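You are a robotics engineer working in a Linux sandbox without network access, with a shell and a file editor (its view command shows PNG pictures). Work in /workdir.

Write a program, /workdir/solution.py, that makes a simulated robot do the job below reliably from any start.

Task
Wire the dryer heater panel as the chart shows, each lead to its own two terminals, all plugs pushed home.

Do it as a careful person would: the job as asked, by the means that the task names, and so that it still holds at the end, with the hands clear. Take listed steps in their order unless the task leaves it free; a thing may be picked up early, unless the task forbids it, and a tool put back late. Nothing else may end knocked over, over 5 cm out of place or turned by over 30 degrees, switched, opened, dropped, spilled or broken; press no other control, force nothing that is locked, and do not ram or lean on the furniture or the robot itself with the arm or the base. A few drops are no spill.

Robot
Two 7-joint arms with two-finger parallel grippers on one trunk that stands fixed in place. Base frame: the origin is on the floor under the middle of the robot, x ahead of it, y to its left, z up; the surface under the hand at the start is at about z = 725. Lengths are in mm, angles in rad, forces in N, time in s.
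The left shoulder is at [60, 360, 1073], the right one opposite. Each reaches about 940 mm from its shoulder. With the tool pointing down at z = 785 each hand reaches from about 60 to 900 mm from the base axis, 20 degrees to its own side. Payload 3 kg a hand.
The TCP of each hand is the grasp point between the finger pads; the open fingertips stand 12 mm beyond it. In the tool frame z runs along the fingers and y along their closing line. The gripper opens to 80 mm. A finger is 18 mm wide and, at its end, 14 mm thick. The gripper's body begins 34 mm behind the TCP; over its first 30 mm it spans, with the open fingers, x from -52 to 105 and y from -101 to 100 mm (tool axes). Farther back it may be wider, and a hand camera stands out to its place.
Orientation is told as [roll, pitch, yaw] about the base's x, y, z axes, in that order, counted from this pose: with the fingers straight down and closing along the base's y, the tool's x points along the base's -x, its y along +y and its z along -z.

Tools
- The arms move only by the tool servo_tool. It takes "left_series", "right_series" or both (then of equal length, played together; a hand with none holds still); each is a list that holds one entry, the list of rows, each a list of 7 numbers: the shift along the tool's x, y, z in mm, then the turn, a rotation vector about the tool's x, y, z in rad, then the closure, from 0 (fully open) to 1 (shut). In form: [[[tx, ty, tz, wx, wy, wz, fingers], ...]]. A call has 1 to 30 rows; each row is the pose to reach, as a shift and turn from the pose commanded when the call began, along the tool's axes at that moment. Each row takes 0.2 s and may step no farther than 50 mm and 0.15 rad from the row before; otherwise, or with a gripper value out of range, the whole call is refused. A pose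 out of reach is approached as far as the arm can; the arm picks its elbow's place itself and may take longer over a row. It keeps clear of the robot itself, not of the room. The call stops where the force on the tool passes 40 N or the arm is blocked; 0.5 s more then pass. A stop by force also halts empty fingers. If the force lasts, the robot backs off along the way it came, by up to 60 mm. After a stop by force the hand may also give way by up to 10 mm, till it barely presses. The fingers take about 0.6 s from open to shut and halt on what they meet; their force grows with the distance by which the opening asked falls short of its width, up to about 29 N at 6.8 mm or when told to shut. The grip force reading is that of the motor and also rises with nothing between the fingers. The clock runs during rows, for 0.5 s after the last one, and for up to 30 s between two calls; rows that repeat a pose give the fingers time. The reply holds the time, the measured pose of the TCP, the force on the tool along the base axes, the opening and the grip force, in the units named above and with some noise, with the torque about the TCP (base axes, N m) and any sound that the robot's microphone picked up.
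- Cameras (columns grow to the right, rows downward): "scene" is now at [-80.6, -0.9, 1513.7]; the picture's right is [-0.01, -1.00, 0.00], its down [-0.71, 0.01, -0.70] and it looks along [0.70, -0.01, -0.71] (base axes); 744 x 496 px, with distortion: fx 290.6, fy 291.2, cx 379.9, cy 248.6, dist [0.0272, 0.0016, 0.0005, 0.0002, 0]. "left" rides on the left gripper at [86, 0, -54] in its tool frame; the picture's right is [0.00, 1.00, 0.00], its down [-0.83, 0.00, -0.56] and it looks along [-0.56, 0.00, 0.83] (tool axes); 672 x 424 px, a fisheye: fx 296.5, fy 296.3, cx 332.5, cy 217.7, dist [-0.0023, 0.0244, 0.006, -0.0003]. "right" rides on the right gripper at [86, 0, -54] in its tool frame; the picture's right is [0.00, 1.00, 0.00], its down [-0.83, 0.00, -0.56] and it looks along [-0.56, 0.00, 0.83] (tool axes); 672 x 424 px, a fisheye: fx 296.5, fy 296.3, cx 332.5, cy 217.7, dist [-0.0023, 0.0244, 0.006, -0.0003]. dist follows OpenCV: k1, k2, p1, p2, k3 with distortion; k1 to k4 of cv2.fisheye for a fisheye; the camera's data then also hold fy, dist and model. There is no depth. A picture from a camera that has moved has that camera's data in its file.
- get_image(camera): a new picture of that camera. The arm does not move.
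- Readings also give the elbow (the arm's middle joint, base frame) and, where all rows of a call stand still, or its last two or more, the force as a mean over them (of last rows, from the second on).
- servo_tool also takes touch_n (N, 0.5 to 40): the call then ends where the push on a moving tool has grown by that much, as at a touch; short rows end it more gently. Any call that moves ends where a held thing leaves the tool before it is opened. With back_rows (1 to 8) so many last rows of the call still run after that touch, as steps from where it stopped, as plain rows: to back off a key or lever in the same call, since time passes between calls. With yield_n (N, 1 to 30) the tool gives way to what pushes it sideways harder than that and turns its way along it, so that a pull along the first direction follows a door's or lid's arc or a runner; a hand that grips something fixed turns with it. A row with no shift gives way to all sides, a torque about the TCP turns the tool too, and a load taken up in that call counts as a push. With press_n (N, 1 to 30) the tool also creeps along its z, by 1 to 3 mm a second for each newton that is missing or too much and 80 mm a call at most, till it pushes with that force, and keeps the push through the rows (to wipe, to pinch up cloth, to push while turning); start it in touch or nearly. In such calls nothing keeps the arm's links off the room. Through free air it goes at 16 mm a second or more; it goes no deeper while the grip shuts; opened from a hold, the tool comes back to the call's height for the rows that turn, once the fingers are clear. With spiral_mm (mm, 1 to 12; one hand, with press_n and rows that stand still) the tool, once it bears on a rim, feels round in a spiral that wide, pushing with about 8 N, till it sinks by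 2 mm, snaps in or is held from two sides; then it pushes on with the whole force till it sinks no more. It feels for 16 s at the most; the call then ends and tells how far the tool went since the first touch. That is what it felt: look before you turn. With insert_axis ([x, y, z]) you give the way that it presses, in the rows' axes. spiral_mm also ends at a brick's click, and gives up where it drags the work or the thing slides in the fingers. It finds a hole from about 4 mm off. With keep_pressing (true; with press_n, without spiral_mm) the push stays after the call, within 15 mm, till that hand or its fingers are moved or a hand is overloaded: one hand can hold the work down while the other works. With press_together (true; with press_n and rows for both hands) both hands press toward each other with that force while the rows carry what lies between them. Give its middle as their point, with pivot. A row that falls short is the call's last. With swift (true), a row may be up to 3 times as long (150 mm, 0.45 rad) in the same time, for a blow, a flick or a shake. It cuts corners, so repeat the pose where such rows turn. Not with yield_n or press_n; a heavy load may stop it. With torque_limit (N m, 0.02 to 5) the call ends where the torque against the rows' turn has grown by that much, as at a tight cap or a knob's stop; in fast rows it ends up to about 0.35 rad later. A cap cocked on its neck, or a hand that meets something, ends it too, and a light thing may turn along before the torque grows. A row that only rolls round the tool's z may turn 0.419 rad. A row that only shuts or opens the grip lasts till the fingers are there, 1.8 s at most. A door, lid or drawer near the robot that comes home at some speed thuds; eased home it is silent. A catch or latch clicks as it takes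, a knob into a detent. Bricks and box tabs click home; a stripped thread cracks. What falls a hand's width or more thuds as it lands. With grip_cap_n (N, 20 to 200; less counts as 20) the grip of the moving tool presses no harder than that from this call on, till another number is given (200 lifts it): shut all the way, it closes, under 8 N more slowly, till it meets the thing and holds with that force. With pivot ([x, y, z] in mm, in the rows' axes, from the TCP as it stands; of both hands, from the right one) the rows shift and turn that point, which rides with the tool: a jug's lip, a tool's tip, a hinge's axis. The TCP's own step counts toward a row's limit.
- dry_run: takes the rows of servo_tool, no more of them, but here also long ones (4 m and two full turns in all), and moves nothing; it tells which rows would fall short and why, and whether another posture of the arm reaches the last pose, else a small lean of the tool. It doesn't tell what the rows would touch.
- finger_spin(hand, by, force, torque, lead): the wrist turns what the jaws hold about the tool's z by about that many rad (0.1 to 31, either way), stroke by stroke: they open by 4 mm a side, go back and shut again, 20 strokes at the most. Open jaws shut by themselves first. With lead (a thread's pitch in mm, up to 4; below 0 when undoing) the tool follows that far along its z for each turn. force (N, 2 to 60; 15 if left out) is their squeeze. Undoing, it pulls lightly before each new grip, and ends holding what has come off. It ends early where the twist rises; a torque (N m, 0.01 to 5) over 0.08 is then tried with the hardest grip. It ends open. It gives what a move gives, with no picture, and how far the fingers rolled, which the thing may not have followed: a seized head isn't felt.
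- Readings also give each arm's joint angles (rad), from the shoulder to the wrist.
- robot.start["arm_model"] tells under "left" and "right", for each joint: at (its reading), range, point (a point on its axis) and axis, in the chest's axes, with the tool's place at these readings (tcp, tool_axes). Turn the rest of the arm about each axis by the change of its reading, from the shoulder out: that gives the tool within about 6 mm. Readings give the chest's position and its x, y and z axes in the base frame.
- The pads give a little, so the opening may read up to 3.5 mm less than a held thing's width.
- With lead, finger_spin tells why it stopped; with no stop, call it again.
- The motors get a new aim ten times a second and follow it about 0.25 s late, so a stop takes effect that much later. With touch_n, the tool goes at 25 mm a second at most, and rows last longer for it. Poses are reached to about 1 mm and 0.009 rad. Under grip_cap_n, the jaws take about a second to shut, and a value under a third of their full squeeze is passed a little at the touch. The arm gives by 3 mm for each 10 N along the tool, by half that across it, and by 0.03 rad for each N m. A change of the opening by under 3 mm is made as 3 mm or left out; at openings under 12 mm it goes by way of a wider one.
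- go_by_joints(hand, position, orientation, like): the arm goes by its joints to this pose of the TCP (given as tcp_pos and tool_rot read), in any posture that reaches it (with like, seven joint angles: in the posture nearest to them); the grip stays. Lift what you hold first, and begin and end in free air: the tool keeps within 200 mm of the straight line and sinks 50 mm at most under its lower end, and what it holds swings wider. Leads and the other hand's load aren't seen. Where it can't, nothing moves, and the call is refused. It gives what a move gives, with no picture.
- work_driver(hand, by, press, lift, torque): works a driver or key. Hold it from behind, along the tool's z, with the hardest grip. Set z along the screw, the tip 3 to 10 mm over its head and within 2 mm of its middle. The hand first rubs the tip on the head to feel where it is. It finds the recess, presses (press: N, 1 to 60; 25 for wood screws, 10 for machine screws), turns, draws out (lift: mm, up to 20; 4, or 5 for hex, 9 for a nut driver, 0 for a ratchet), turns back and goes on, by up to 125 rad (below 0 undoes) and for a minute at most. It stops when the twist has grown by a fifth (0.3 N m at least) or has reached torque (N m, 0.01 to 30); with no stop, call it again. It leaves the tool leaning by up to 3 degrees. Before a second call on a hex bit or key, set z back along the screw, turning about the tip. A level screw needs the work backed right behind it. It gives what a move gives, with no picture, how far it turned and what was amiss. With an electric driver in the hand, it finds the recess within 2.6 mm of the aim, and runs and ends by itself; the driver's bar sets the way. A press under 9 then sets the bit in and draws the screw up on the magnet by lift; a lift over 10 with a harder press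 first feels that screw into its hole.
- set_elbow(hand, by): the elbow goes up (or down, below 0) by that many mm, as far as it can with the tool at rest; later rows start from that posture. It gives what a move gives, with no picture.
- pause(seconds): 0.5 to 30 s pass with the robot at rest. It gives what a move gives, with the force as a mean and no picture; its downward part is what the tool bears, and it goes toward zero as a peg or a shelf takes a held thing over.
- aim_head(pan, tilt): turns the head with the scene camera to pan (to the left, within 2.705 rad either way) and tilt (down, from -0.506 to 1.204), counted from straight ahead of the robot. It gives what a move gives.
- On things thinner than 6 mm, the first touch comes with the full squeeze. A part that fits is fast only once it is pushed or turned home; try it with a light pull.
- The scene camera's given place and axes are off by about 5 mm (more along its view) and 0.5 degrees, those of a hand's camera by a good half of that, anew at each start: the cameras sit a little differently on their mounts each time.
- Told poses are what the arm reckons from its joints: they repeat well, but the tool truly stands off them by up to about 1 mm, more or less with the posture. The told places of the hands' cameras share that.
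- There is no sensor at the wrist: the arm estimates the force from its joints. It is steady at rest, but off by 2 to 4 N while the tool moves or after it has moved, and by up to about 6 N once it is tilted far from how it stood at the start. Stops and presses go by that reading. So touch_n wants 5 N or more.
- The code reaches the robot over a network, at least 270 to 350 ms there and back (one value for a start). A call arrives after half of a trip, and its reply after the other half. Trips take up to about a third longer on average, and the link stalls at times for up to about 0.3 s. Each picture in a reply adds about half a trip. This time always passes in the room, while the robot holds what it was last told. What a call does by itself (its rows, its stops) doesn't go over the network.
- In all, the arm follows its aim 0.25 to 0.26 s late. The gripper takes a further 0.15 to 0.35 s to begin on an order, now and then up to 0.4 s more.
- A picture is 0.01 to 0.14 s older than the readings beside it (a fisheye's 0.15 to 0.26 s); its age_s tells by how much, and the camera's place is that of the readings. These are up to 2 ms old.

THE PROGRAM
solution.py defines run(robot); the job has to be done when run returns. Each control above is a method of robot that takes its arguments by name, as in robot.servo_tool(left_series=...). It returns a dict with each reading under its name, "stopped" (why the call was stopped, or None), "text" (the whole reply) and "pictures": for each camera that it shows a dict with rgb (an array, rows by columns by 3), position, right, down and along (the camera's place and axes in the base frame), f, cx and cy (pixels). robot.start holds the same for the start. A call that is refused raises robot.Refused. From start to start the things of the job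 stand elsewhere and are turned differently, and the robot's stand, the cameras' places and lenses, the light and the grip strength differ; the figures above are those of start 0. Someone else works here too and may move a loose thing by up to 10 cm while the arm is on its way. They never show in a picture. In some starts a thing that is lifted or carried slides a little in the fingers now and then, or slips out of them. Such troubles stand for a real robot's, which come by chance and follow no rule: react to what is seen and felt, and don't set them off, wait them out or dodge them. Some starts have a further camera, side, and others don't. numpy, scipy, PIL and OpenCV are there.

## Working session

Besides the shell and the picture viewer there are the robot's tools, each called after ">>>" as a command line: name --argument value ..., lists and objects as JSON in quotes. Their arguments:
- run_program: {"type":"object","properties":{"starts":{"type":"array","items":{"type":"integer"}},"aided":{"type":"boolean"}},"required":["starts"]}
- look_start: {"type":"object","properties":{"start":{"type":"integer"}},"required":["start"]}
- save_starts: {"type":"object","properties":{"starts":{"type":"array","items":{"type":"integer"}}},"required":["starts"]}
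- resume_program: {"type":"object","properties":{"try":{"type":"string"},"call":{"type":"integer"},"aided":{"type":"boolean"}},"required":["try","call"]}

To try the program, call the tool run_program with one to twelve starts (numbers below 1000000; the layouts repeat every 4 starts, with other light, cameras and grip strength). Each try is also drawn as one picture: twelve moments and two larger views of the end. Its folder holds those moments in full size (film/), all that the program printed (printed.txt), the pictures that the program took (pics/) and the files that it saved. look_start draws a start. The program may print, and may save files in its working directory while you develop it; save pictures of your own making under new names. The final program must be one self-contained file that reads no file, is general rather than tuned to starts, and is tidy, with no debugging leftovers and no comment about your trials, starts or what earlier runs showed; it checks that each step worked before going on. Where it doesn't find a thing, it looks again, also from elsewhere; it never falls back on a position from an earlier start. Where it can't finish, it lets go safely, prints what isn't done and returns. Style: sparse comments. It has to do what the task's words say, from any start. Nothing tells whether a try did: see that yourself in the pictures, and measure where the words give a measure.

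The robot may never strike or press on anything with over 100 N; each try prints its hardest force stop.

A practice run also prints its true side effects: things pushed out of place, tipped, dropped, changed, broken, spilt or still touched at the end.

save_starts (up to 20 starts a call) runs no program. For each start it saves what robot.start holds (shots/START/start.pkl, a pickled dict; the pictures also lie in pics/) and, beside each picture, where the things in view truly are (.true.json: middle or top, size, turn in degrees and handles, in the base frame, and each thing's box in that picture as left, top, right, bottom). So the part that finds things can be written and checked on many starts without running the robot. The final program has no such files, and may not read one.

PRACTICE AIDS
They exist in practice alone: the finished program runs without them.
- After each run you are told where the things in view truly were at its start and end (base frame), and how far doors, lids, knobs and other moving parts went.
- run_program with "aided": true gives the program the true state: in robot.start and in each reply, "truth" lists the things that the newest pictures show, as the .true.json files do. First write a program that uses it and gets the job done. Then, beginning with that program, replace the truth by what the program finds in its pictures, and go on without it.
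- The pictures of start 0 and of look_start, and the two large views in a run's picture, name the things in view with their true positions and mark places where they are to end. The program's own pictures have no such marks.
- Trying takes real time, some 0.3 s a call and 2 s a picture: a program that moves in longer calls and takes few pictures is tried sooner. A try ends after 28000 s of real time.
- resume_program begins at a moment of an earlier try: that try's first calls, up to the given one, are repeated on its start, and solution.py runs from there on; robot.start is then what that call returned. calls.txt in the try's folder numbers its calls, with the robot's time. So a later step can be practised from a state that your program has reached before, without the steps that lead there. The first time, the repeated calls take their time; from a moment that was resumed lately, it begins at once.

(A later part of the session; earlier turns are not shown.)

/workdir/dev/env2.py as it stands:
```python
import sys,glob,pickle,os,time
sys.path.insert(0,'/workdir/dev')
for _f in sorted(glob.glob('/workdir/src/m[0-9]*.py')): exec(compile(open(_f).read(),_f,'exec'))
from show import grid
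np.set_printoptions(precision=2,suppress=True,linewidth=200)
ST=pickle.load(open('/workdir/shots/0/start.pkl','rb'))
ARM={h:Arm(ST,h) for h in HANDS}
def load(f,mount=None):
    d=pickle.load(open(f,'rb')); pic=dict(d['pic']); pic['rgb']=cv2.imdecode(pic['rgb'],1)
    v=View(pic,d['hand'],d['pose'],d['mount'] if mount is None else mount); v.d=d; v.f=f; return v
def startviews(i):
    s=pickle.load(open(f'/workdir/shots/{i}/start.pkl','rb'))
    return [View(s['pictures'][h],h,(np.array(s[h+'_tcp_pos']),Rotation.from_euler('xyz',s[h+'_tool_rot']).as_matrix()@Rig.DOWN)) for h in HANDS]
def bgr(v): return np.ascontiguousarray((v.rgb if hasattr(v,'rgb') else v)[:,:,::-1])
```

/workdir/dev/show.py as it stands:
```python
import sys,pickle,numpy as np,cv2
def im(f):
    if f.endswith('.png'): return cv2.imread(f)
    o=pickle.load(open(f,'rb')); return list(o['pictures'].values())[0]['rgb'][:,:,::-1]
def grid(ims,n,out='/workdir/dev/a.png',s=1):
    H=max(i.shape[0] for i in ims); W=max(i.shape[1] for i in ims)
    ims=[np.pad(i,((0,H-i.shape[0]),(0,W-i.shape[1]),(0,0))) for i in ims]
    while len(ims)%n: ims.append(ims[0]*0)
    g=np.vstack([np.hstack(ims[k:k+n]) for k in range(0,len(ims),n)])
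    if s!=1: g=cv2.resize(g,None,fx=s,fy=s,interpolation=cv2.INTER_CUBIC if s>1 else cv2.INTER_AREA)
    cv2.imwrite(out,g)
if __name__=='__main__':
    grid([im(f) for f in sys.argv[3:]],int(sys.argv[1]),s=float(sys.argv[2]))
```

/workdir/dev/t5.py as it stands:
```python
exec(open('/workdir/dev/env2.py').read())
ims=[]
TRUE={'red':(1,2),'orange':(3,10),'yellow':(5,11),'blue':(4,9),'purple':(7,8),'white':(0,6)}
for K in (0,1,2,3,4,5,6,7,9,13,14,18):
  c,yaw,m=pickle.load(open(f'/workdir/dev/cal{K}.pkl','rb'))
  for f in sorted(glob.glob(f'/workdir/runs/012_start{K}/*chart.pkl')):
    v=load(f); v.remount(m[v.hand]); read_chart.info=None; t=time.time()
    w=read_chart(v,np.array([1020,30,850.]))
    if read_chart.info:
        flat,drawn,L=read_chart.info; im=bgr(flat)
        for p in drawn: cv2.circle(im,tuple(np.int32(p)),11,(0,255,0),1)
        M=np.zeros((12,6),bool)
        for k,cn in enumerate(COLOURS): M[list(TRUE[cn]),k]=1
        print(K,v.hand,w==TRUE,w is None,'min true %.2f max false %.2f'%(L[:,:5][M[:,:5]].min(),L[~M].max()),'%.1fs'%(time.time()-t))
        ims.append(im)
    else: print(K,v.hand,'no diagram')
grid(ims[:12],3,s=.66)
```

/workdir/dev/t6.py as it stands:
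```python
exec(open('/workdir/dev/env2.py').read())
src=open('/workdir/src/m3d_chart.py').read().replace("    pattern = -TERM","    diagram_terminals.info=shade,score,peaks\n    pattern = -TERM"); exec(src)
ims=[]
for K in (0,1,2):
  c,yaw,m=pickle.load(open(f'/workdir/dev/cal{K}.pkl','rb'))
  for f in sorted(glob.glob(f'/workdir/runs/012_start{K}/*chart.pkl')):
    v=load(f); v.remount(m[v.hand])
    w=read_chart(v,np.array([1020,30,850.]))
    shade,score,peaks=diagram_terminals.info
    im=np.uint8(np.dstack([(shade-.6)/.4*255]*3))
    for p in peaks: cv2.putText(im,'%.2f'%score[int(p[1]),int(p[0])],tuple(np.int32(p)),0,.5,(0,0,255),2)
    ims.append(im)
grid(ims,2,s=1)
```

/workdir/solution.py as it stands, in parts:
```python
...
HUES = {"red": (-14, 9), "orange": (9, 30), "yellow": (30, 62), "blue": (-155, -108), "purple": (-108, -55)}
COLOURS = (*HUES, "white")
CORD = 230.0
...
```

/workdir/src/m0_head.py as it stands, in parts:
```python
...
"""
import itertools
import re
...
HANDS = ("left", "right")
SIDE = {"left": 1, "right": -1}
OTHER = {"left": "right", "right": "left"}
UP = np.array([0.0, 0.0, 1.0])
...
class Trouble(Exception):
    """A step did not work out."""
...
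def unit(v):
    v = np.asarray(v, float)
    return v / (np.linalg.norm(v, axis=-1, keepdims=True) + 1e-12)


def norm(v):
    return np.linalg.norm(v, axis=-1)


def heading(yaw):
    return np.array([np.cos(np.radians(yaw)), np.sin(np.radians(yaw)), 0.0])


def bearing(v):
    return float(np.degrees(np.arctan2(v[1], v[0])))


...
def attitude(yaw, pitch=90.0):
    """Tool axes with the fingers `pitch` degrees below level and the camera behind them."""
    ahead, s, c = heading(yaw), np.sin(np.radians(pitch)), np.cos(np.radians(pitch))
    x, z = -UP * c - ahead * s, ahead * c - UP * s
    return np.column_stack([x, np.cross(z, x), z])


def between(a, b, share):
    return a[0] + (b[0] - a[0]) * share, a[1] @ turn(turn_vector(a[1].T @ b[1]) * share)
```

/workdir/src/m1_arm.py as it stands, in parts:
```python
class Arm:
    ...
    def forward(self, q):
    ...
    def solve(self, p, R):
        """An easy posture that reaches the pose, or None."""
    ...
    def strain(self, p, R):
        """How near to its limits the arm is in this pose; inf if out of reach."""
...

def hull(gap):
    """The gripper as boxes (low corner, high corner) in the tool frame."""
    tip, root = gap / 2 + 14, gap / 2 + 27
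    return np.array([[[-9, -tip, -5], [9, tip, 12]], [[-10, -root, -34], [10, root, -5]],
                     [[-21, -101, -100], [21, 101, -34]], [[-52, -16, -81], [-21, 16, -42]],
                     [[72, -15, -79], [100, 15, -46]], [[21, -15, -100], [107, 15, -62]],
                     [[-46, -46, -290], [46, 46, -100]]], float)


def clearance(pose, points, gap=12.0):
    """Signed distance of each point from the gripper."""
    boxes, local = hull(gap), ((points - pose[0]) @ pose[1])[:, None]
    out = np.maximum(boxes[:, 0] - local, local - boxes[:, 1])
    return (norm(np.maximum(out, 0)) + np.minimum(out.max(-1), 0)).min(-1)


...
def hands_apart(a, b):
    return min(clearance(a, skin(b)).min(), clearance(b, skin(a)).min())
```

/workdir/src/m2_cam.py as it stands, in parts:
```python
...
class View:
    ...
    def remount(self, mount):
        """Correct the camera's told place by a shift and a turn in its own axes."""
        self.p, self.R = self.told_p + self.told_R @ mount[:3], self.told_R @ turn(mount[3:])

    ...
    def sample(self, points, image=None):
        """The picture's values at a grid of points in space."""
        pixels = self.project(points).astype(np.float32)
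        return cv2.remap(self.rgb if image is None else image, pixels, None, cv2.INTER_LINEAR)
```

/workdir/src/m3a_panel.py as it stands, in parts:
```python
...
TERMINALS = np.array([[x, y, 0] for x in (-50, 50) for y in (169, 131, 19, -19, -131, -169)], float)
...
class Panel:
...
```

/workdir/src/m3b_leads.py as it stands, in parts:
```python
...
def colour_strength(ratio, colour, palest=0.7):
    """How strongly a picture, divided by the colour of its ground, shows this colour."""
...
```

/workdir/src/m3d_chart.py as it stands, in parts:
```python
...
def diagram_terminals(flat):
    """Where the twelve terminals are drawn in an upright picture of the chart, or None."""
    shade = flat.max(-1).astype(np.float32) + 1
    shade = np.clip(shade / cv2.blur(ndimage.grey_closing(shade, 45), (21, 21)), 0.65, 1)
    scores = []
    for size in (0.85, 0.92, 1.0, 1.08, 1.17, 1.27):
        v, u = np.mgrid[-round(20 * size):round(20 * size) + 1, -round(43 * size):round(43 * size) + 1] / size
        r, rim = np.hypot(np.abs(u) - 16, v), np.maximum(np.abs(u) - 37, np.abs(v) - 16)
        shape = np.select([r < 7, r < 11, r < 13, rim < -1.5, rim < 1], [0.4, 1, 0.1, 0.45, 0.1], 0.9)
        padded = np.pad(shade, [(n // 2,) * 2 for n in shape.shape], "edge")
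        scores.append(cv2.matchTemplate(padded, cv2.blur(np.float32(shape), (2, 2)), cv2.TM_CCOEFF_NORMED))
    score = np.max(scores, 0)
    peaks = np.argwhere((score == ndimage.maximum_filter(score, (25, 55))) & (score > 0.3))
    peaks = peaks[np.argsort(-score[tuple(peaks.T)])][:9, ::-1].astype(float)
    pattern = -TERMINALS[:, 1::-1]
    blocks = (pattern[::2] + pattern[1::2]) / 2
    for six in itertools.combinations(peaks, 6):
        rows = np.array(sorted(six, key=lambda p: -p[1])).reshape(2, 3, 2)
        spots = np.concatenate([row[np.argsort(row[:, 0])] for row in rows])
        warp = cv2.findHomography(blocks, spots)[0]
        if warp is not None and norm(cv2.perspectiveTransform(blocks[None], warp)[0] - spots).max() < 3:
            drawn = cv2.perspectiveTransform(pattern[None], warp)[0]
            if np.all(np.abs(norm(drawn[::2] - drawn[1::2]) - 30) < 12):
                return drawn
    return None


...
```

View /workdir/dev/a.png

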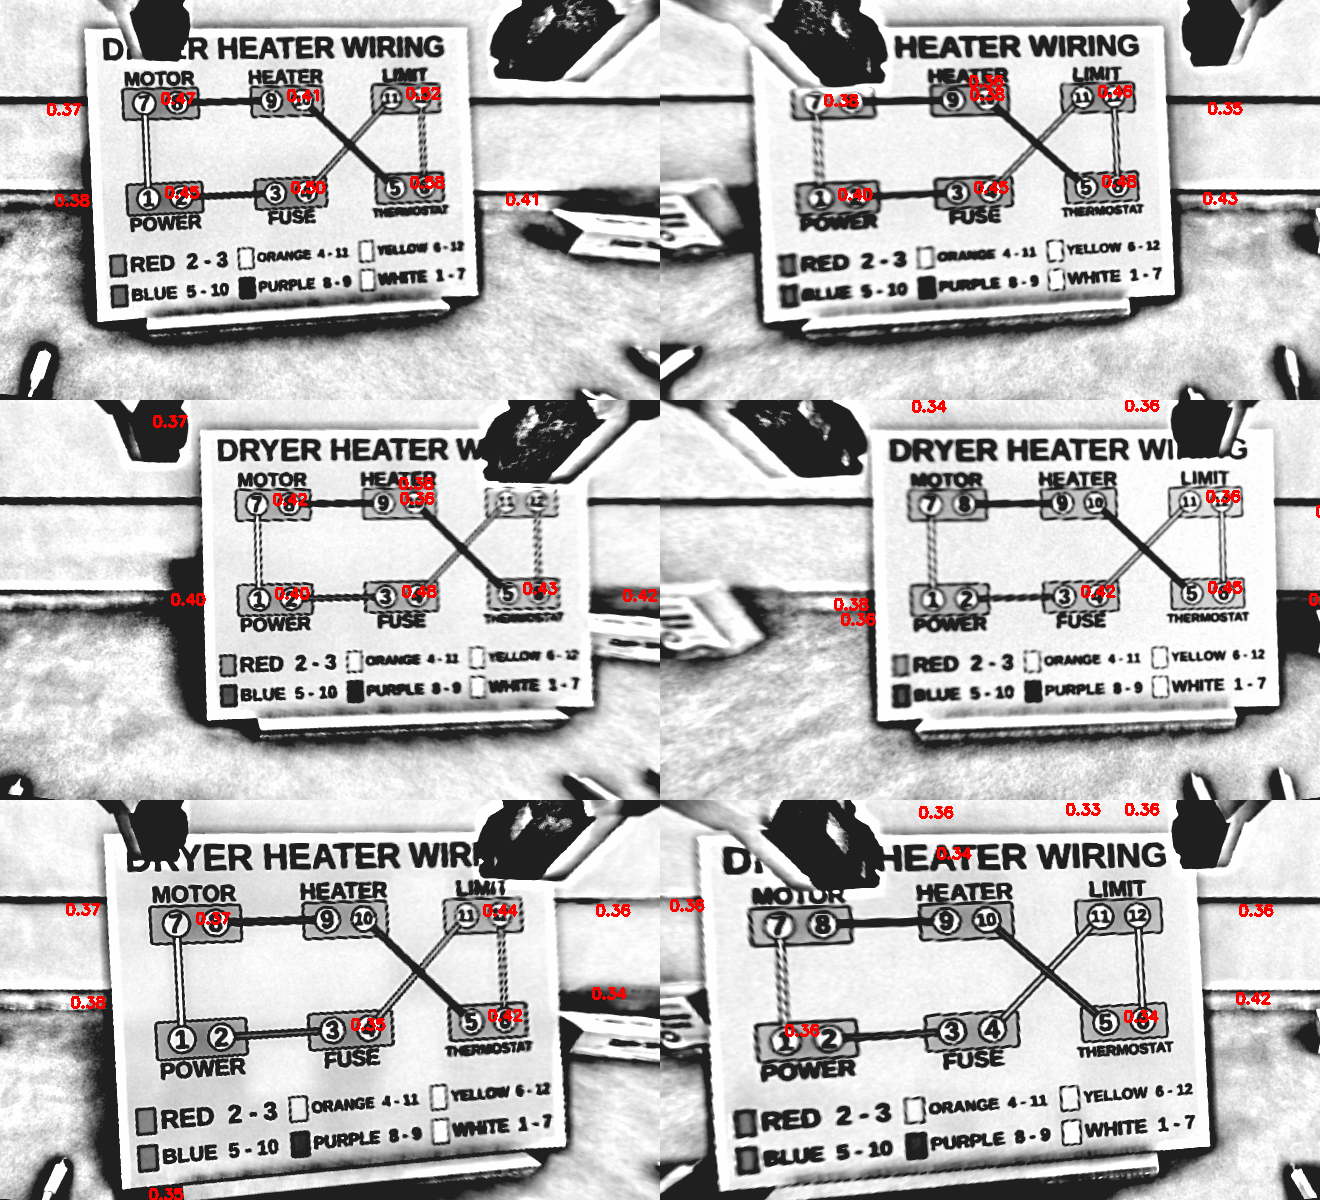

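```bash
cd /workdir && python3 - <<'E'
s=open('src/m3d_chart.py').read()
a=s.index("    for size in"); b=s.index("    score = np.max")
s=s[:a]+'''    for size in (0.85, 0.92, 1.0, 1.08, 1.17, 1.27):
        reach, apart = round(14 * size), round(16 * size)
        r = np.hypot(*np.mgrid[-reach:reach + 1, -reach:reach + 1]) / size
        shape = np.interp(r, [5, 8, 10, 12, 14.5], [0.4, 1, 1, 0.1, 0.5]).astype(np.float32)
        disc = cv2.matchTemplate(np.pad(shade, reach, "edge"), shape, cv2.TM_CCOEFF_NORMED)
        disc = cv2.blur(ndimage.maximum_filter(disc, 3), (3, 3))
        scores.append(np.minimum(np.roll(disc, apart, 1), np.roll(disc, -apart, 1)))
'''+s[b:]
s=s.replace("(score > 0.3)","(score > 0.2)")
open('src/m3d_chart.py','w').write(s)
E
python3 dev/t5.py | tr '\n' ';'; python3 dev/t6.py
```

```text
0 left True False min true 0.29 max false 0.00 0.2s;0 right no diagram;1 left no diagram;1 right no diagram;2 left True False min true 0.34 max false 0.00 0.1s;2 right no diagram;3 left no diagram;3 right no diagram;4 left True False min true 0.30 max false 0.00 0.2s;4 right True False min true 0.26 max false 0.00 0.2s;5 left no diagram;5 right True False min true 0.21 max false 0.00 0.2s;6 left True False min true 0.33 max false 0.00 0.2s;6 right no diagram;7 left no diagram;7 right True False min true 0.26 max false 0.00 0.2s;9 left no diagram;9 right no diagram;13 left False True min true 0.00 max false 0.54 0.2s;13 right True False min true 0.23 max false 0.00 0.1s;14 left True False min true 0.29 max false 0.00 0.2s;14 right no diagram;18 left no diagram;18 right no diagram;
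```

View /workdir/dev/a.png

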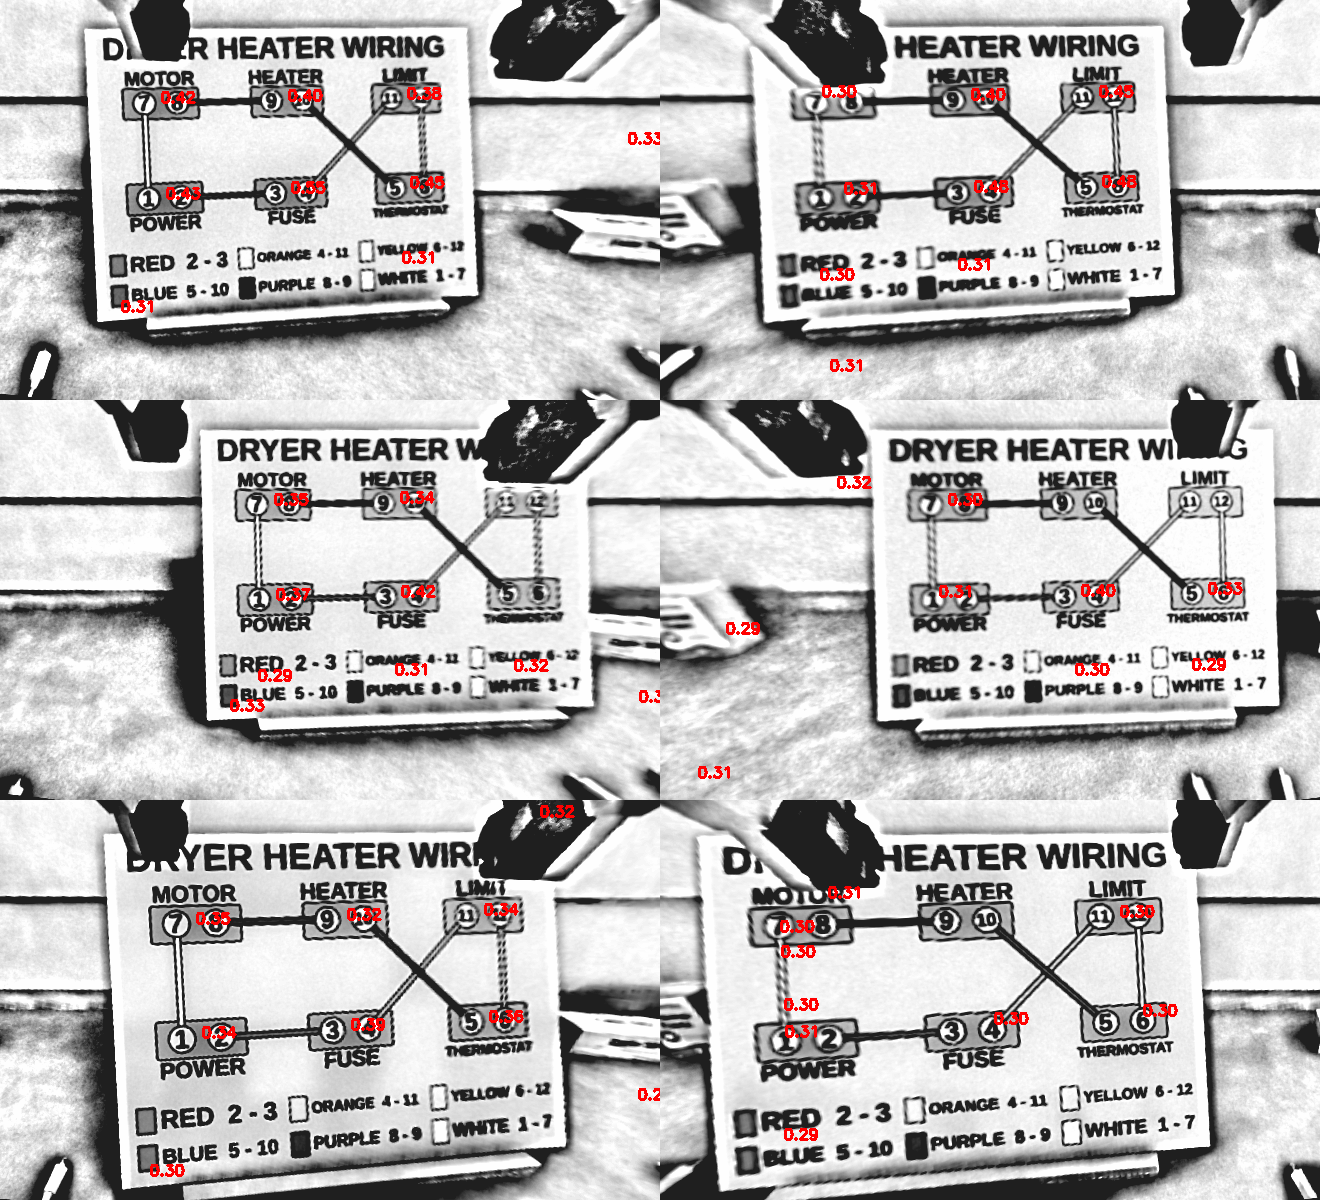

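```bash
cd /workdir && cat > src/m3d_chart.py <<'E'
# -------------------------------------------------------------------- chart

def drawn_line(ratio, colour):
    """Middles of the two discs that the longest thin line of this colour joins, or None."""
    mask = np.uint8(colour_strength(ratio, colour, 0.8) > 0.12)
    swatches = cv2.morphologyEx(mask, cv2.MORPH_OPEN, np.ones((12, 12)))
    mask[cv2.dilate(swatches, np.ones((9, 9))) > 0] = 0
    found = cv2.HoughLinesP(mask, 1, np.pi / 180, 30, minLineLength=40, maxLineGap=16)
    if found is None:
        return None
    ends = max(found.reshape(-1, 2, 2).astype(float), key=lambda e: norm(e[1] - e[0]))
    points, along = np.argwhere(mask)[:, ::-1], unit(ends[1] - ends[0])
    local = (points - ends.mean(0)) @ np.c_[along, [-along[1], along[0]]]
    points = points[(np.abs(local[:, 1]) < 8) & (np.abs(local[:, 0]) < norm(ends[1] - ends[0]) / 2 + 25)]
    middle = points.mean(0)
    along = np.linalg.svd(points - middle, full_matrices=False)[2][0]
    return middle + np.outer(np.percentile((points - middle) @ along, [1, 99]) + [-14, 14], along)


def read_chart(view, middle):
    """The two terminals of each colour, from the chart's diagram of the panel; None if unclear.

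    The white line has no hue, so white gets the two terminals that are left.
    """
    rows, columns = np.arange(230, -230, -1)[:, None, None], np.arange(380, -380, -1)[None, :, None]
    flat = view.sample(middle + rows * np.array([0.5, 0, 0.866]) + columns * heading(90))
    paper = ndimage.grey_closing(cv2.blur(flat, (3, 3)), (25, 25, 1)) + np.float32(1)
    white = paper.min(-1)
    ratio = np.where((white > 0.55 * np.percentile(white, 97))[..., None], flat / paper, 1)
    lines = [drawn_line(ratio, colour) for colour in HUES]
    if any(line is None for line in lines):
        return None
    ends, pattern = np.concatenate(lines), -TERMINALS[:, 1::-1] * [1, 1.13]
    a, b = max(lines, key=lambda line: norm(line[1] - line[0])) @ [1, 1j]
    plane = pattern @ [1, 1j]
    for i, j in itertools.permutations(range(12), 2):
        factor = (b - a) / (plane[j] - plane[i])
        if 0.6 < abs(factor) < 1.4 and abs(np.angle(factor)) < 0.4:
            misses = np.abs((ends @ [1, 1j])[:, None] - a - factor * (plane - plane[i]))
            terminals = optimize.linear_sum_assignment(misses ** 2)[1]
            warp = cv2.findHomography(pattern[terminals], ends)[0]
            if warp is not None and norm(cv2.perspectiveTransform(pattern[None, terminals], warp)[0] - ends).max() < 7:
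                pairs = np.r_[terminals, np.setdiff1d(range(12), terminals)].reshape(6, 2)
                read_chart.info = flat, ends, norm(cv2.perspectiveTransform(pattern[None, terminals], warp)[0] - ends).max(), misses[range(10), terminals].max()
                return {colour: tuple(sorted(pair.tolist())) for colour, pair in zip(COLOURS, pairs)}
    return None


E
cat > dev/t5.py <<'E'
exec(open('/workdir/dev/env2.py').read())
ims=[]
TRUE={'red':(1,2),'orange':(3,10),'yellow':(5,11),'blue':(4,9),'purple':(7,8),'white':(0,6)}
for K in (0,1,2,3,4,5,6,7,9,13,14,18):
  c,yaw,m=pickle.load(open(f'/workdir/dev/cal{K}.pkl','rb'))
  for f in sorted(glob.glob(f'/workdir/runs/012_start{K}/*chart.pkl')):
    v=load(f); v.remount(m[v.hand]); read_chart.info=None; t=time.time()
    w=read_chart(v,np.array([1020,30,850.]))
    if read_chart.info:
        flat,drawn,res,miss=read_chart.info; im=bgr(flat)
        for p in drawn: cv2.circle(im,tuple(np.int32(p)),11,(0,255,0),1)
        print(K,v.hand,w==TRUE,'res %.1f miss %.0f'%(res,miss),'%.1fs'%(time.time()-t))
        ims.append(im)
    else: print(K,v.hand,'no diagram')
grid(ims[:12],3,s=.56)
E
python3 dev/t5.py
```

```text
0 left no diagram
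0 right False res 5.3 miss 32 0.3s
1 left False res 4.7 miss 33 0.2s
1 right False res 5.0 miss 31 0.3s
2 left False res 6.5 miss 45 0.3s
2 right True res 1.2 miss 18 0.3s
3 left False res 4.6 miss 34 0.3s
3 right False res 5.1 miss 32 0.3s
4 left False res 4.3 miss 35 0.3s
4 right False res 5.3 miss 31 0.3s
5 left False res 5.5 miss 33 0.3s
5 right False res 4.7 miss 31 0.3s
6 left False res 6.6 miss 45 0.3s
6 right no diagram
7 left False res 4.7 miss 34 0.3s
7 right False res 5.3 miss 32 0.3s
9 left False res 4.9 miss 32 0.3s
9 right False res 4.8 miss 30 0.3s
13 left False res 4.4 miss 33 0.4s
13 right False res 4.7 miss 30 0.3s
14 left False res 6.9 miss 46 0.4s
14 right True res 1.2 miss 18 0.3s
18 left no diagram
18 right True res 1.9 miss 18 0.2s
```

```bash
cd /workdir && python3 - <<'E'
s=open('src/m3d_chart.py').read()
a=s.index("    for i, j in itertools.perm")
s=s[:a]+'''    fits = {}
    for i, j in itertools.permutations(range(12), 2):
        factor = (b - a) / (plane[j] - plane[i])
        if 0.6 < abs(factor) < 1.4 and abs(np.angle(factor)) < 0.4:
            misses = np.abs((ends @ [1, 1j])[:, None] - a - factor * (plane - plane[i]))
            terminals = optimize.linear_sum_assignment(misses ** 2)[1]
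            warp = cv2.findHomography(pattern[terminals], ends)[0]
            if warp is not None:
                drawn = cv2.perspectiveTransform(pattern[None, terminals], warp)[0]
                fits[tuple(terminals.tolist())] = norm(drawn - ends).max() + misses[range(10), terminals].max() / 10
    ranked = sorted(fits, key=fits.get)
    read_chart.info = flat, ends, [fits[r] for r in ranked[:2]]
    if not ranked or fits[ranked[0]] > 6 or any(fits[other] < fits[ranked[0]] + 2 for other in ranked[1:]):
        return None
    terminals = [*ranked[0], *set(range(12)).difference(ranked[0])]
    return {colour: tuple(sorted(terminals[2 * k:2 * k + 2])) for k, colour in enumerate(COLOURS)}


'''
open('src/m3d_chart.py','w').write(s)
s=open('dev/t5.py').read().replace("flat,drawn,res,miss=","flat,drawn,res=").replace("'res %.1f miss %.0f'%(res,miss),'%.1fs'%(time.time()-t)","w is None,np.array(res)")
open('dev/t5.py','w').write(s)
E
python3 dev/t5.py
```

```text
0 left False True [87.37 87.42]
0 right True False [2.89 8.5 ]
1 left True False [3.79 9.18]
1 right True False [3.08 8.35]
2 left False True [12.23 13.53]
2 right True False [ 3.02 10.92]
3 left True False [3.62 8.67]
3 right True False [2.91 8.34]
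4 left True False [3.97 7.77]
4 right True False [3.72 8.32]
5 left True False [2.99 8.32]
5 right True False [3.24 8.4 ]
6 left True False [ 1.72 11.09]
6 right False True [104.2  104.99]
7 left True False [4.33 9.18]
7 right True False [3.5  9.47]
9 left True False [3.78 8.81]
9 right True False [3.22 8.23]
13 left True False [3.41 8.71]
13 right True False [2.88 8.6 ]
14 left False True [11.47 12.73]
14 right True False [ 3.  11.1]
18 left False True [110.45 121.27]
18 right True False [ 3.67 11.42]
```

```bash
cd /workdir && sed -i 's/        ims.append(im)/        ims.append(im) if w is None else None/; s/grid(ims\[:12\],3,s=.56)/grid(ims[:12],2,s=.85)/' dev/t5.py && python3 dev/t5.py >/dev/null
```

```text
(no output)
```

View /workdir/dev/a.png

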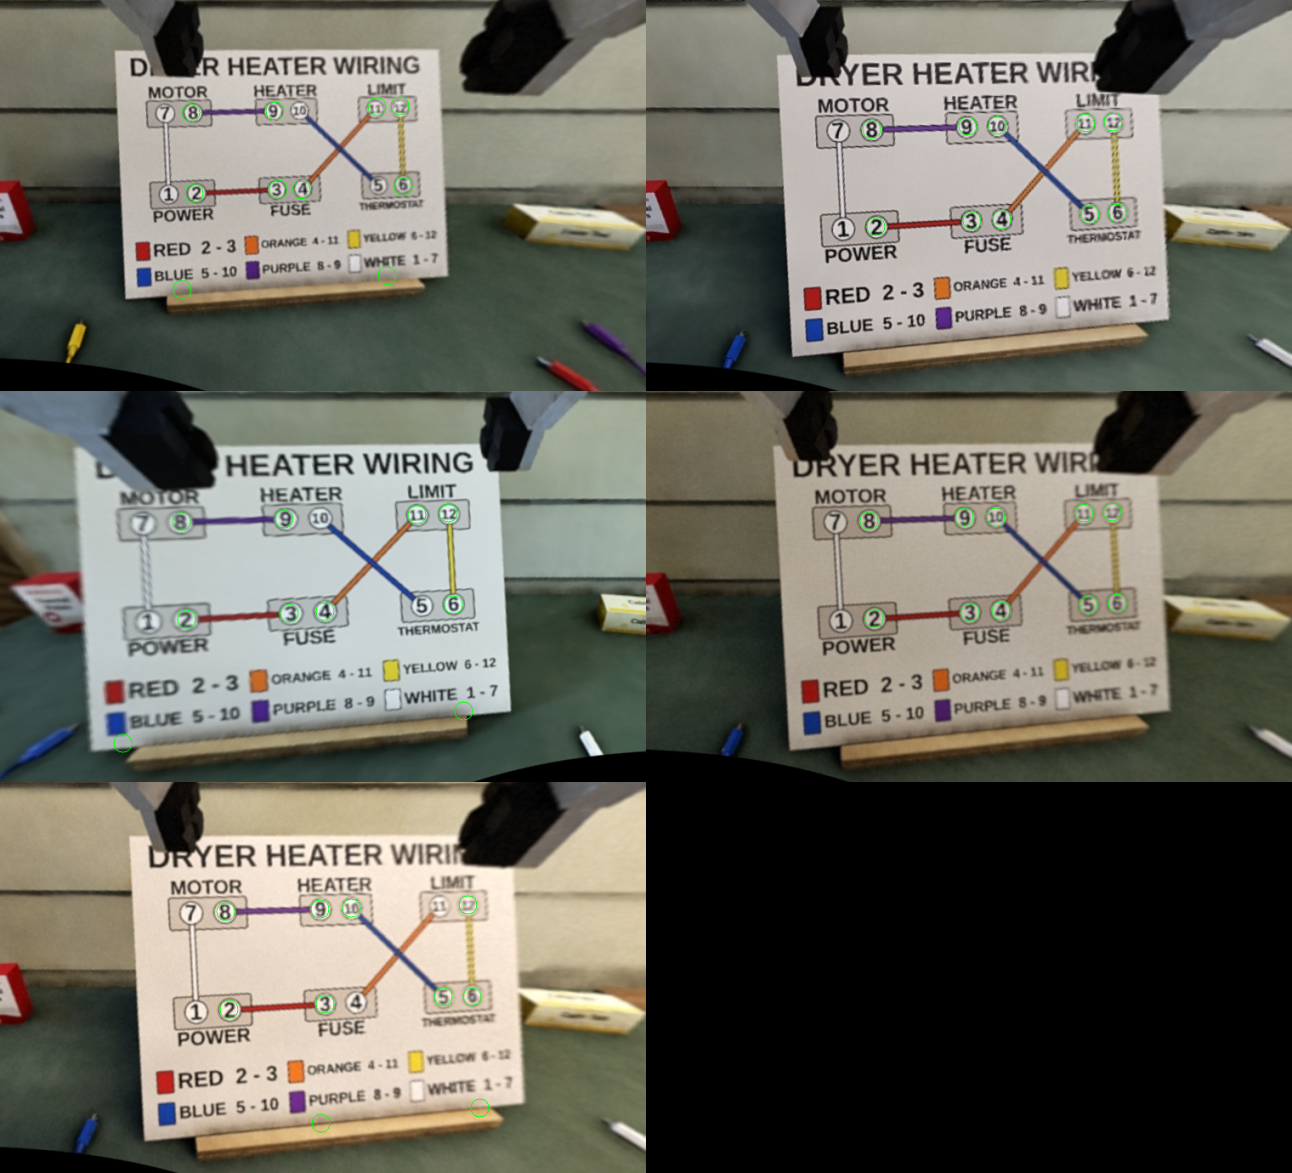

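```bash
cd /workdir && cat > src/m3d_chart.py <<'E'
# -------------------------------------------------------------------- chart

def drawn_line(ratio, colour):
    """Middles of the two discs that the longest thin line of this colour joins, or None."""
    mask = np.uint8(colour_strength(ratio, colour, 0.8) > 0.15)
    swatches = cv2.morphologyEx(mask, cv2.MORPH_OPEN, np.ones((12, 12)))
    mask[cv2.dilate(swatches, np.ones((9, 9))) > 0] = 0
    found = cv2.HoughLinesP(mask, 1, np.pi / 180, 30, minLineLength=40, maxLineGap=16)
    if found is None:
        return None
    ends = max(found.reshape(-1, 2, 2).astype(float), key=lambda e: norm(e[1] - e[0]))
    points, along = np.argwhere(mask)[:, ::-1], unit(ends[1] - ends[0])
    local = (points - ends.mean(0)) @ np.c_[along, [-along[1], along[0]]]
    points = points[(np.abs(local[:, 1]) < 8) & (np.abs(local[:, 0]) < norm(ends[1] - ends[0]) / 2 + 25)]
    middle = points.mean(0)
    along = np.linalg.svd(points - middle, full_matrices=False)[2][0]
    return middle + np.outer(np.percentile((points - middle) @ along, [1, 99]) + [-14, 14], along)


def number_ends(ends):
    """The terminal at each end of the diagram's lines; None unless one reading clearly fits best."""
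    pattern, fits = -TERMINALS[:, 1::-1] * [1, 1.13], {}
    flat, (a, b) = pattern @ [1, 1j], ends[[np.argmin(ends[:, 0]), np.argmax(ends[:, 0])]] @ [1, 1j]
    for i, j in itertools.permutations(range(12), 2):
        factor = (b - a) / (flat[j] - flat[i])
        if 0.6 < abs(factor) < 1.4 and abs(np.angle(factor)) < 0.4:
            drawn = (a + factor * (flat - flat[i])).view(float).reshape(12, 2)
            terminals = optimize.linear_sum_assignment(norm(ends[:, None] - drawn) ** 2)[1]
            warp = cv2.findHomography(pattern[terminals], ends)[0]
            if warp is not None:
                exact = cv2.perspectiveTransform(pattern[None, terminals], warp)[0]
                fit = norm(exact - ends).max() + norm(drawn[terminals] - ends).max() / 10
                fits[tuple(terminals.tolist())] = min(fit, fits.get(tuple(terminals.tolist()), fit))
    ranked = sorted(fits, key=fits.get)
    number_ends.info = [fits[r] for r in ranked[:2]]
    clear = ranked and fits[ranked[0]] < 6 and all(fits[other] > fits[ranked[0]] + 2 for other in ranked[1:])
    return list(ranked[0]) if clear else None


def read_chart(view, middle):
    """The two terminals of each colour, from the chart's diagram of the panel; None if unclear.

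    The white line has no hue, so white gets the two terminals that are left.
    """
    rows, columns = np.arange(230, -230, -1)[:, None, None], np.arange(380, -380, -1)[None, :, None]
    flat = view.sample(middle + rows * np.array([0.5, 0, 0.866]) + columns * heading(90))
    paper = ndimage.grey_closing(cv2.blur(flat, (3, 3)), (25, 25, 1)) + np.float32(1)
    white = ndimage.minimum_filter(paper.min(-1), 35)
    ratio = np.where((white > 0.55 * np.percentile(white, 97))[..., None], flat / paper, 1)
    lines = [drawn_line(ratio, colour) for colour in HUES]
    terminals = all(line is not None for line in lines) and number_ends(np.concatenate(lines))
    if not terminals:
        return None
    terminals += set(range(12)).difference(terminals)
    return {colour: tuple(sorted(terminals[2 * k:2 * k + 2])) for k, colour in enumerate(COLOURS)}


E
cat > dev/t5.py <<'E'
exec(open('/workdir/dev/env2.py').read())
TRUE={'red':(1,2),'orange':(3,10),'yellow':(5,11),'blue':(4,9),'purple':(7,8),'white':(0,6)}
for K in (0,1,2,3,4,5,6,7,9,13,14,18):
  c,yaw,m=pickle.load(open(f'/workdir/dev/cal{K}.pkl','rb'))
  for f in sorted(glob.glob(f'/workdir/runs/012_start{K}/*chart.pkl')):
    v=load(f); v.remount(m[v.hand]); number_ends.info=None
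    w=read_chart(v,np.array([1020,30,850.]))
    print(K,v.hand,'ok' if w==TRUE else w,number_ends.info and np.array(number_ends.info),end='; ')
E
python3 dev/t5.py
```

```text
0 left ok [3.36 5.91]; 0 right ok [4.07 9.46]; 1 left ok [3.82 6.7 ]; 1 right ok [2.92 6.9 ]; 2 left ok [1.54 8.56]; 2 right ok [2.39 9.42]; 3 left ok [3.68 6.22]; 3 right ok [2.72 7.08]; 4 left None [3.96 5.89]; 4 right ok [3.3  7.13]; 5 left ok [3.49 8.2 ]; 5 right ok [3.35 6.96]; 6 left ok [1.28 8.83]; 6 right None [90.98 91.6 ]; 7 left ok [3.93 6.37]; 7 right ok [2.78 7.26]; 9 left ok [3.41 6.34]; 9 right ok [3.03 6.87]; 13 left ok [3.38 6.26]; 13 right ok [2.74 6.82]; 14 left ok [2.02 9.07]; 14 right ok [2.98 9.87]; 18 left ok [1.68 8.78]; 18 right ok [ 3.27 10.05]; 
```

```bash
cd /workdir && cp src/m5_job.py dev/m5_old.py && cat > src/m3c_plug.py <<'E'
# -------------------------------------------------------------------- plugs

PIN, NOSE = 9.0, 21.0
PROFILE = ([-21, -12.01, -12, 12, 21, 40], [2.3, 2.3, 5.8, 5.8, 2.4, 1.6])


class Silhouette:
    """How much each point near a guess looks, in one view, like the middle of an upright plug."""

    def __init__(self, view, guess, half, pitch):
        self.eye, self.guess, self.pitch = view.p, guess, pitch
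        self.sight = unit(guess - view.p)
        across = unit(np.cross(UP, self.sight))
        self.axes = np.c_[np.cross(self.sight, across), across]
        rows, columns = np.arange(-24, 28, pitch), np.arange(-13, 13.01, pitch)
        heights = np.arange(-21, 40, 0.5)[:, None, None]
        depth = (rows[:, None] - heights * self.axes[2, 0]) / max(abs(self.sight[2]), 0.1)
        inside = np.hypot(columns, depth) < np.interp(heights, *PROFILE)
        shape = cv2.blur(np.float32((inside * np.where(heights < -12, 0.6, 1)).max(0)), (3, 3))

        self.margin = round(half / pitch)
        a, b = (v[0] + pitch * np.arange(-self.margin, len(v) + self.margin) for v in (rows, columns))
        patch = view.sample(guess + np.stack(np.meshgrid(a, b, indexing="ij"), -1) @ self.axes.T)
        skip = round(1.6 / pitch)
        ground = cv2.resize(cv2.medianBlur(patch[::skip, ::skip].copy(), 25), patch.shape[1::-1])
        ratio = (patch + np.float32(6)) / (ground + np.float32(6))
        shade = np.log(ratio).mean(-1)
        contrast = np.hypot(norm(np.log(ratio) - shade[..., None]), 0.6 * shade)
        self.scores = np.max([cv2.matchTemplate(np.tanh(gain * contrast), shape, cv2.TM_CCOEFF_NORMED)
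                              for gain in (2.0, 5.0)], 0)
        self.tint = ratio[np.hypot(a[:, None] * 0.6, b) < 4].mean(0)

    def score(self, points):
        rays = points - self.eye
        onto = self.eye - self.guess + rays * (norm(self.guess - self.eye) / (rays @ self.sight))[:, None]
        return ndimage.map_coordinates(self.scores, (onto @ self.axes).T / self.pitch + self.margin, order=2)


def find_hanging(views, guess):
    """Middle of the plug that hangs near the guess, or None, and its colour over that of the table."""
    for half, pitch in ((50, 1.0), (10, 0.4), (10, 0.4)):
        outlines = [Silhouette(view, guess, half, pitch) for view in views]
        steps = np.linspace(-1, 1, 41) * (half if pitch == 1 else 4)
        points = guess + np.stack(np.meshgrid(steps, steps, steps), -1).reshape(-1, 3)
        scores = np.array([outline.score(points) for outline in outlines])
        best = scores.sum(0).argmax()
        guess = points[best]
    find_hanging.info = scores[:, best], scores.max(1), outlines
    found = scores[:, best].mean() > 0.5 and (scores.max(1) - scores[:, best]).mean() < 0.1
    return guess if found else None, [outline.tint for outline in outlines]


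E
cat > src/m5_plan.py <<'E'
# ----------------------------------------------------------------- planning

LEAN = 26.0
SEAT = np.array([0.5, 0.0, 8.8])


def holding(tip, yaw):
    """The pose of a hand that holds a plug upright with its tip at this point."""
    R = attitude(yaw, 92.5 - LEAN)
    return tip + UP * NOSE - R @ SEAT, R


def shortfall(distance, wanted):
    return np.maximum(0, 1 - np.asarray(distance) / wanted) ** 2


def shifted(pose, by):
    return pose[0] + by, pose[1]


def arches(a, b):
    """Courses that a cord between two terminals may take, from upright to fallen over either way."""
    share, flop = np.linspace(0, 1, 17)[:, None], np.radians(np.arange(-75, 76, 25))[:, None, None]
    rise = 1.75 * np.sqrt(max(CORD ** 2 - 1.1 * norm(b - a) ** 2, 0)) * share * (1 - share)
    sideways = unit(np.cross(UP, b - a))
    return a + (b - a) * share ** 2 * (3 - 2 * share) + UP * 33 + rise * (UP * np.cos(flop) + sideways * np.sin(flop))


class Planner:
    """Chooses the order of the leads and how the hands stand, to keep clear of what is plugged already."""

    YAWS = np.arange(-110, 41, 10)

    def __init__(self, arms, panel, wiring):
        self.arms, self.sockets, self.wiring = arms, panel.sockets, wiring
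        self.cords = {colour: arches(*self.sockets[list(pair)]) for colour, pair in wiring.items()}
        self.ease, self.hazards, self.as_second = {}, {}, {}
        for (colour, pair), hand in itertools.product(wiring.items(), HANDS):
            for terminal, mate in (pair, pair[::-1]):
                key, yaws = (hand, terminal), SIDE[hand] * self.YAWS
                poses = [holding(self.sockets[terminal] - UP * PIN, yaw) for yaw in yaws]
                self.ease[key] = np.array([arms[hand].strain(*pose) for pose in poses])
                self.hazards[key] = {c: np.array([self.hazard(pose, [c]) for pose in poses])
                                     for c in wiring if c != colour}
                away = unit(self.sockets[terminal] - self.sockets[mate])
                self.as_second[key] = np.array([self.bump(pose, mate) + 2 * max(0, away @ heading(yaw))
                                                for pose, yaw in zip(poses, yaws)])

    def bump(self, pose, terminal, gap=20):
        """Cost of the gripper coming near a seated plug."""
        room = clearance(pose, self.sockets[terminal] + np.outer([4, 14, 24, 33], UP), gap) - [6, 6, 6, 2]
        return 5 * shortfall(room, 6).sum() + 0.2 * shortfall(room, 20).sum()

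    def hazard(self, pose, colours, gap=20):
        """Cost of bumping these leads, or of getting the camera under their cords."""
        cost, back = 0, unit(pose[1][:, 0] * [1, 1, 0])
        for colour in colours:
            cords = self.cords[colour]
            behind, aside, above = np.moveaxis((cords - pose[0]) @ np.c_[back, np.cross(UP, back), UP], -1, 0)
            cost += 20 * ((behind > 45) & (behind < 150) & (np.abs(aside) < 32) & (above > -10)).any(1).mean()
            cost += 0.02 * shortfall(clearance(pose, cords.reshape(-1, 3), gap), 15).sum()
            cost += sum(self.bump(pose, terminal, gap) for terminal in self.wiring[colour])
        return cost

    def stance(self, hand, terminal, done, second=False):
        """Cost and yaw of the best way for a hand to stand over a terminal."""
        key = hand, terminal
        costs = self.ease[key] + sum(self.hazards[key][c] for c in done) + second * self.as_second[key]
        return costs.min(), SIDE[hand] * float(self.YAWS[costs.argmin()])

    def ways(self, colour, done):
        """(cost, first hand, its terminal and yaw, the other's terminal and yaw), best first."""
        found, pair = [], self.wiring[colour]
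        for first, (a, b) in itertools.product(HANDS, (pair, pair[::-1])):
            (cost, yaw), (more, later) = self.stance(first, a, done), self.stance(OTHER[first], b, done, True)
            crossed = SIDE[first] * (self.sockets[b] - self.sockets[a])[1] > 30
            found.append((cost + more + 1.5 * crossed, first, a, yaw, b, later))
        return sorted(found)

    def order(self, done):
        """The remaining leads, in the order that is least in its own way."""
        @functools.cache
        def rest(done):
            options = [(0, ())] * (len(done) == len(self.wiring))
            for colour in set(self.wiring) - done:
                cost, later = rest(done | {colour})
                options.append((cost + self.ways(colour, done)[0][0], (colour, *later)))
            return min(options)
        return rest(frozenset(done))[1]

    def waiting(self, first, terminal, yaw, later, done):
        """Where the second hand holds its plug while the first one's goes in."""
        socket, second, side = self.sockets[terminal], OTHER[first], SIDE[first]
        best = (np.inf, None)
        for way, facing in itertools.product(range(-30, 61, 15), range(20, 111, 15)):
            toward = heading(-side * (90 + way))
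            pose = holding(socket + toward * 130 + UP * 90, side * facing)
            room = min(hands_apart(holding(socket + UP * h, yaw), pose) for h in (-PIN, 40))
            cost = 20 * shortfall(room, 65) + self.hazard(pose, done) + abs(side * facing - later) / 300
            cost += 0.3 * max(0, -toward @ heading(yaw)) + 0.3 * (1 + toward @ heading(side * facing))
            if cost < best[0]:
                cost += self.arms[second].strain(*pose)
                best = min(best, (cost, pose), key=lambda option: option[0])
        return best


E
sed -i 's/^import itertools/import functools\nimport itertools/' src/m0_head.py
git status >/dev/null 2>&1; mv src/m5_job.py src/m6_job.py; : > src/m6_job.py
cat > dev/t7.py <<'E'
exec(open('/workdir/dev/env2.py').read())
TRUE={'red':(1,2),'orange':(3,10),'yellow':(5,11),'blue':(4,9),'purple':(7,8),'white':(0,6)}
t=time.time(); P=Planner(ARM,Panel([740.2,29.5,761.8],0),TRUE); print(time.time()-t)
o=P.order([]); print(o,time.time()-t)
done=[]
for c in o:
    print(c)
    for w in P.ways(c,done)[:4]:
        if np.isfinite(w[0]):
            cost,first,a,yaw,b,later=w; cw,pose=P.waiting(first,a,yaw,later,done)
            print('   %.2f'%cost,first,a+1,yaw,b+1,later,'wait %.2f'%cw,pose[0],round(bearing(-pose[1][:,0])),round(hands_apart(holding(P.sockets[a]-UP*9,yaw),pose)))
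    done.append(c)
print(time.time()-t)
E
python3 dev/t7.py
```

```text
2.32548189163208
('purple', 'blue', 'white', 'red', 'orange', 'yellow') 2.3408823013305664
purple
   0.05 left 8 -90.0 9 70.0 wait 0.04 [723.91  45.15 881.07] 65 93
   0.05 right 9 70.0 8 -90.0 wait 0.03 [790.47 181.54 881.07] -95 94
blue
   0.30 left 10 40.0 5 110.0 wait 14.68 [ 789.67 -122.5   881.07] 80 10
   1.57 right 10 80.0 5 -40.0 wait 0.11 [723.91 125.85 881.07] -65 89
   2.28 right 5 110.0 10 40.0 wait 0.30 [575.12 -34.75 881.07] -35 89
   3.06 left 5 -100.0 10 90.0 wait 0.03 [ 690.47 -234.54  881.07] 95 94
white
   0.11 left 7 -90.0 1 10.0 wait 0.16 [696.32 104.24 881.07] 50 84
   0.11 right 1 10.0 7 -90.0 wait 1.68 [756.24 313.95 881.07] -110 63
red
   0.92 left 2 30.0 3 -0.0 wait 12.65 [756.24  45.05 881.07] 110 16
   1.51 right 3 -10.0 2 -50.0 wait 10.64 [756.24 163.95 881.07] -110 42
   2.40 right 2 30.0 3 0.0 wait 0.38 [724.89 288.94 881.07] -110 84
   3.32 left 3 -10.0 2 30.0 wait 1.89 [756.24 -66.95 881.07] 110 63
orange
   1.65 left 4 30.0 11 110.0 wait 12.23 [ 756.24 -104.95  881.07] 110 16
   1.65 right 11 110.0 4 30.0 wait 0.25 [675.12 -34.75 881.07] -35 89
   19.25 left 11 -40.0 4 30.0 wait 0.24 [ 824.11 -230.11  881.07] 95 81
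   21.21 right 4 30.0 11 -30.0 wait 3.22 [756.24 125.95 881.07] -110 89
yellow
   0.31 right 12 90.0 6 30.0 wait 0.31 [696.32 -45.24 881.07] -50 84
   0.31 left 6 30.0 12 90.0 wait 12.30 [ 756.24 -254.95  881.07] 110 16
5.484879970550537
```

```bash
cd /workdir && python3 - <<'E'
s=open('src/m1_arm.py').read()
s=s.replace('''

def hull(gap):''','''
    def links(self, p, R):
        """Points along the forearm and the wrist in this pose."""
        q = self.solve(p, R)
        points = self.forward(self.REST if q is None else q)[2]
        corners = np.array([points[3], points[4], p - R[:, 2] * 207, points[6]])
        return np.linspace(corners[:-1], corners[1:], 8).reshape(-1, 3)


def hull(gap):''')
open('src/m1_arm.py','w').write(s)
s=open('src/m5_plan.py').read()
a=s.index("    def waiting(")
s=s[:a]+'''    def arms_apart(self, poses):
        links = {hand: self.arms[hand].links(*poses[hand]) for hand in HANDS}
        return min(hands_apart(*poses.values()), norm(links["left"][:, None] - links["right"]).min() - 150,
                   *(clearance(poses[hand], links[OTHER[hand]]).min() - 70 for hand in HANDS))

    def waiting(self, first, terminal, yaw, later, done):
        """Cost and pose of the best place for the second hand to wait in while the first plug goes in."""
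        socket, second, side = self.sockets[terminal], OTHER[first], SIDE[first]
        over, options = [holding(socket + UP * h, yaw) for h in (-PIN, 40)], []
        for way, facing in itertools.product(range(-30, 61, 15), range(20, 101, 20)):
            toward = heading(-side * (90 + way))
            pose = holding(socket + toward * 130 + UP * 90, side * facing)
            cost = 20 * shortfall(min(hands_apart(o, pose) for o in over), 70) + self.hazard(pose, done)
            cost += 0.3 * max(0, -toward @ heading(yaw)) + 0.3 * (1 + toward @ heading(side * facing))
            options.append((cost + abs(side * facing - later) / 300, pose))
        options = [(cost + 20 * shortfall(self.arms_apart({first: over[0], second: pose}), 70)
                    + self.arms[second].strain(*pose), pose) for cost, pose in sorted(options, key=price)[:8]]
        return min(options, key=price)

    def route(self, colour, done):
        """First hand, its terminal and yaw, the other's terminal and yaw, and the pose that it waits in."""
        best = (np.inf, None)
        for cost, first, a, yaw, b, later in self.ways(colour, done):
            if cost < best[0]:
                more, pose = self.waiting(first, a, yaw, later, done)
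                best = min(best, (cost + more, (first, a, yaw, b, later, pose)), key=price)
        if best[1] is None:
            raise Trouble(f"the {colour} lead's terminals are out of reach")
        return best[1]


'''
s=s.replace('''def shifted(''','''def price(option):
    return option[0]


def shifted(''')
open('src/m5_plan.py','w').write(s)
E
cat > dev/t7.py <<'E'
exec(open('/workdir/dev/env2.py').read())
TRUE={'red':(1,2),'orange':(3,10),'yellow':(5,11),'blue':(4,9),'purple':(7,8),'white':(0,6)}
t=time.time(); P=Planner(ARM,Panel([740.2,29.5,761.8],0),TRUE); print(time.time()-t)
o=P.order([]); print(o,time.time()-t)
stage=np.array([568,29,795.])
def station(hand,back,up,facing,pitch):
    yaw=-facing*SIDE[hand]; return stage-heading(yaw)*back+UP*up,attitude(yaw,pitch)
done=[]
for c in o:
    first,a,yaw,b,later,pose=P.route(c,done); second=OTHER[first]
    ab={h:station(h,72,170,80,70) for h in HANDS}; hi={first:holding(P.sockets[a]+UP*150,yaw),second:shifted(pose,UP*60)}; lo={first:holding(P.sockets[a]-UP*9,yaw),second:pose}
    print(c,first,a+1,yaw,b+1,later,pose[0],round(bearing(-pose[1][:,0])),[round(P.arms_apart({h:between(x[h],y[h],s) for h in HANDS})) for x,y in ((ab,hi),(hi,lo)) for s in (0,.33,.66,1)])
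    done.append(c)
print(time.time()-t)
E
python3 dev/t7.py
```

```text
2.3167238235473633
('purple', 'blue', 'white', 'red', 'orange', 'yellow') 2.3286216259002686
purple right 9 70.0 8 -90.0 [756.02 177.07 881.07] -80 [59, 59, 59, 60, 60, 62, 70, 81]
blue right 10 80.0 5 -40.0 [723.67 125.73 881.07] -60 [59, 56, 55, 58, 58, 60, 68, 79]
white left 7 -90.0 1 10.0 [723.67  83.27 881.07] 60 [59, 56, 57, 61, 61, 64, 71, 76]
red right 2 30.0 3 0.0 [724.38 289.07 881.07] -100 [59, 58, 56, 48, 48, 55, 64, 75]
orange right 11 110.0 4 30.0 [695.94  -7.62 881.07] -40 [59, 51, 52, 62, 62, 65, 72, 73]
yellow right 12 90.0 6 30.0 [696.75 -44.93 881.07] -60 [59, 51, 50, 56, 56, 59, 66, 65]
4.890301465988159
```

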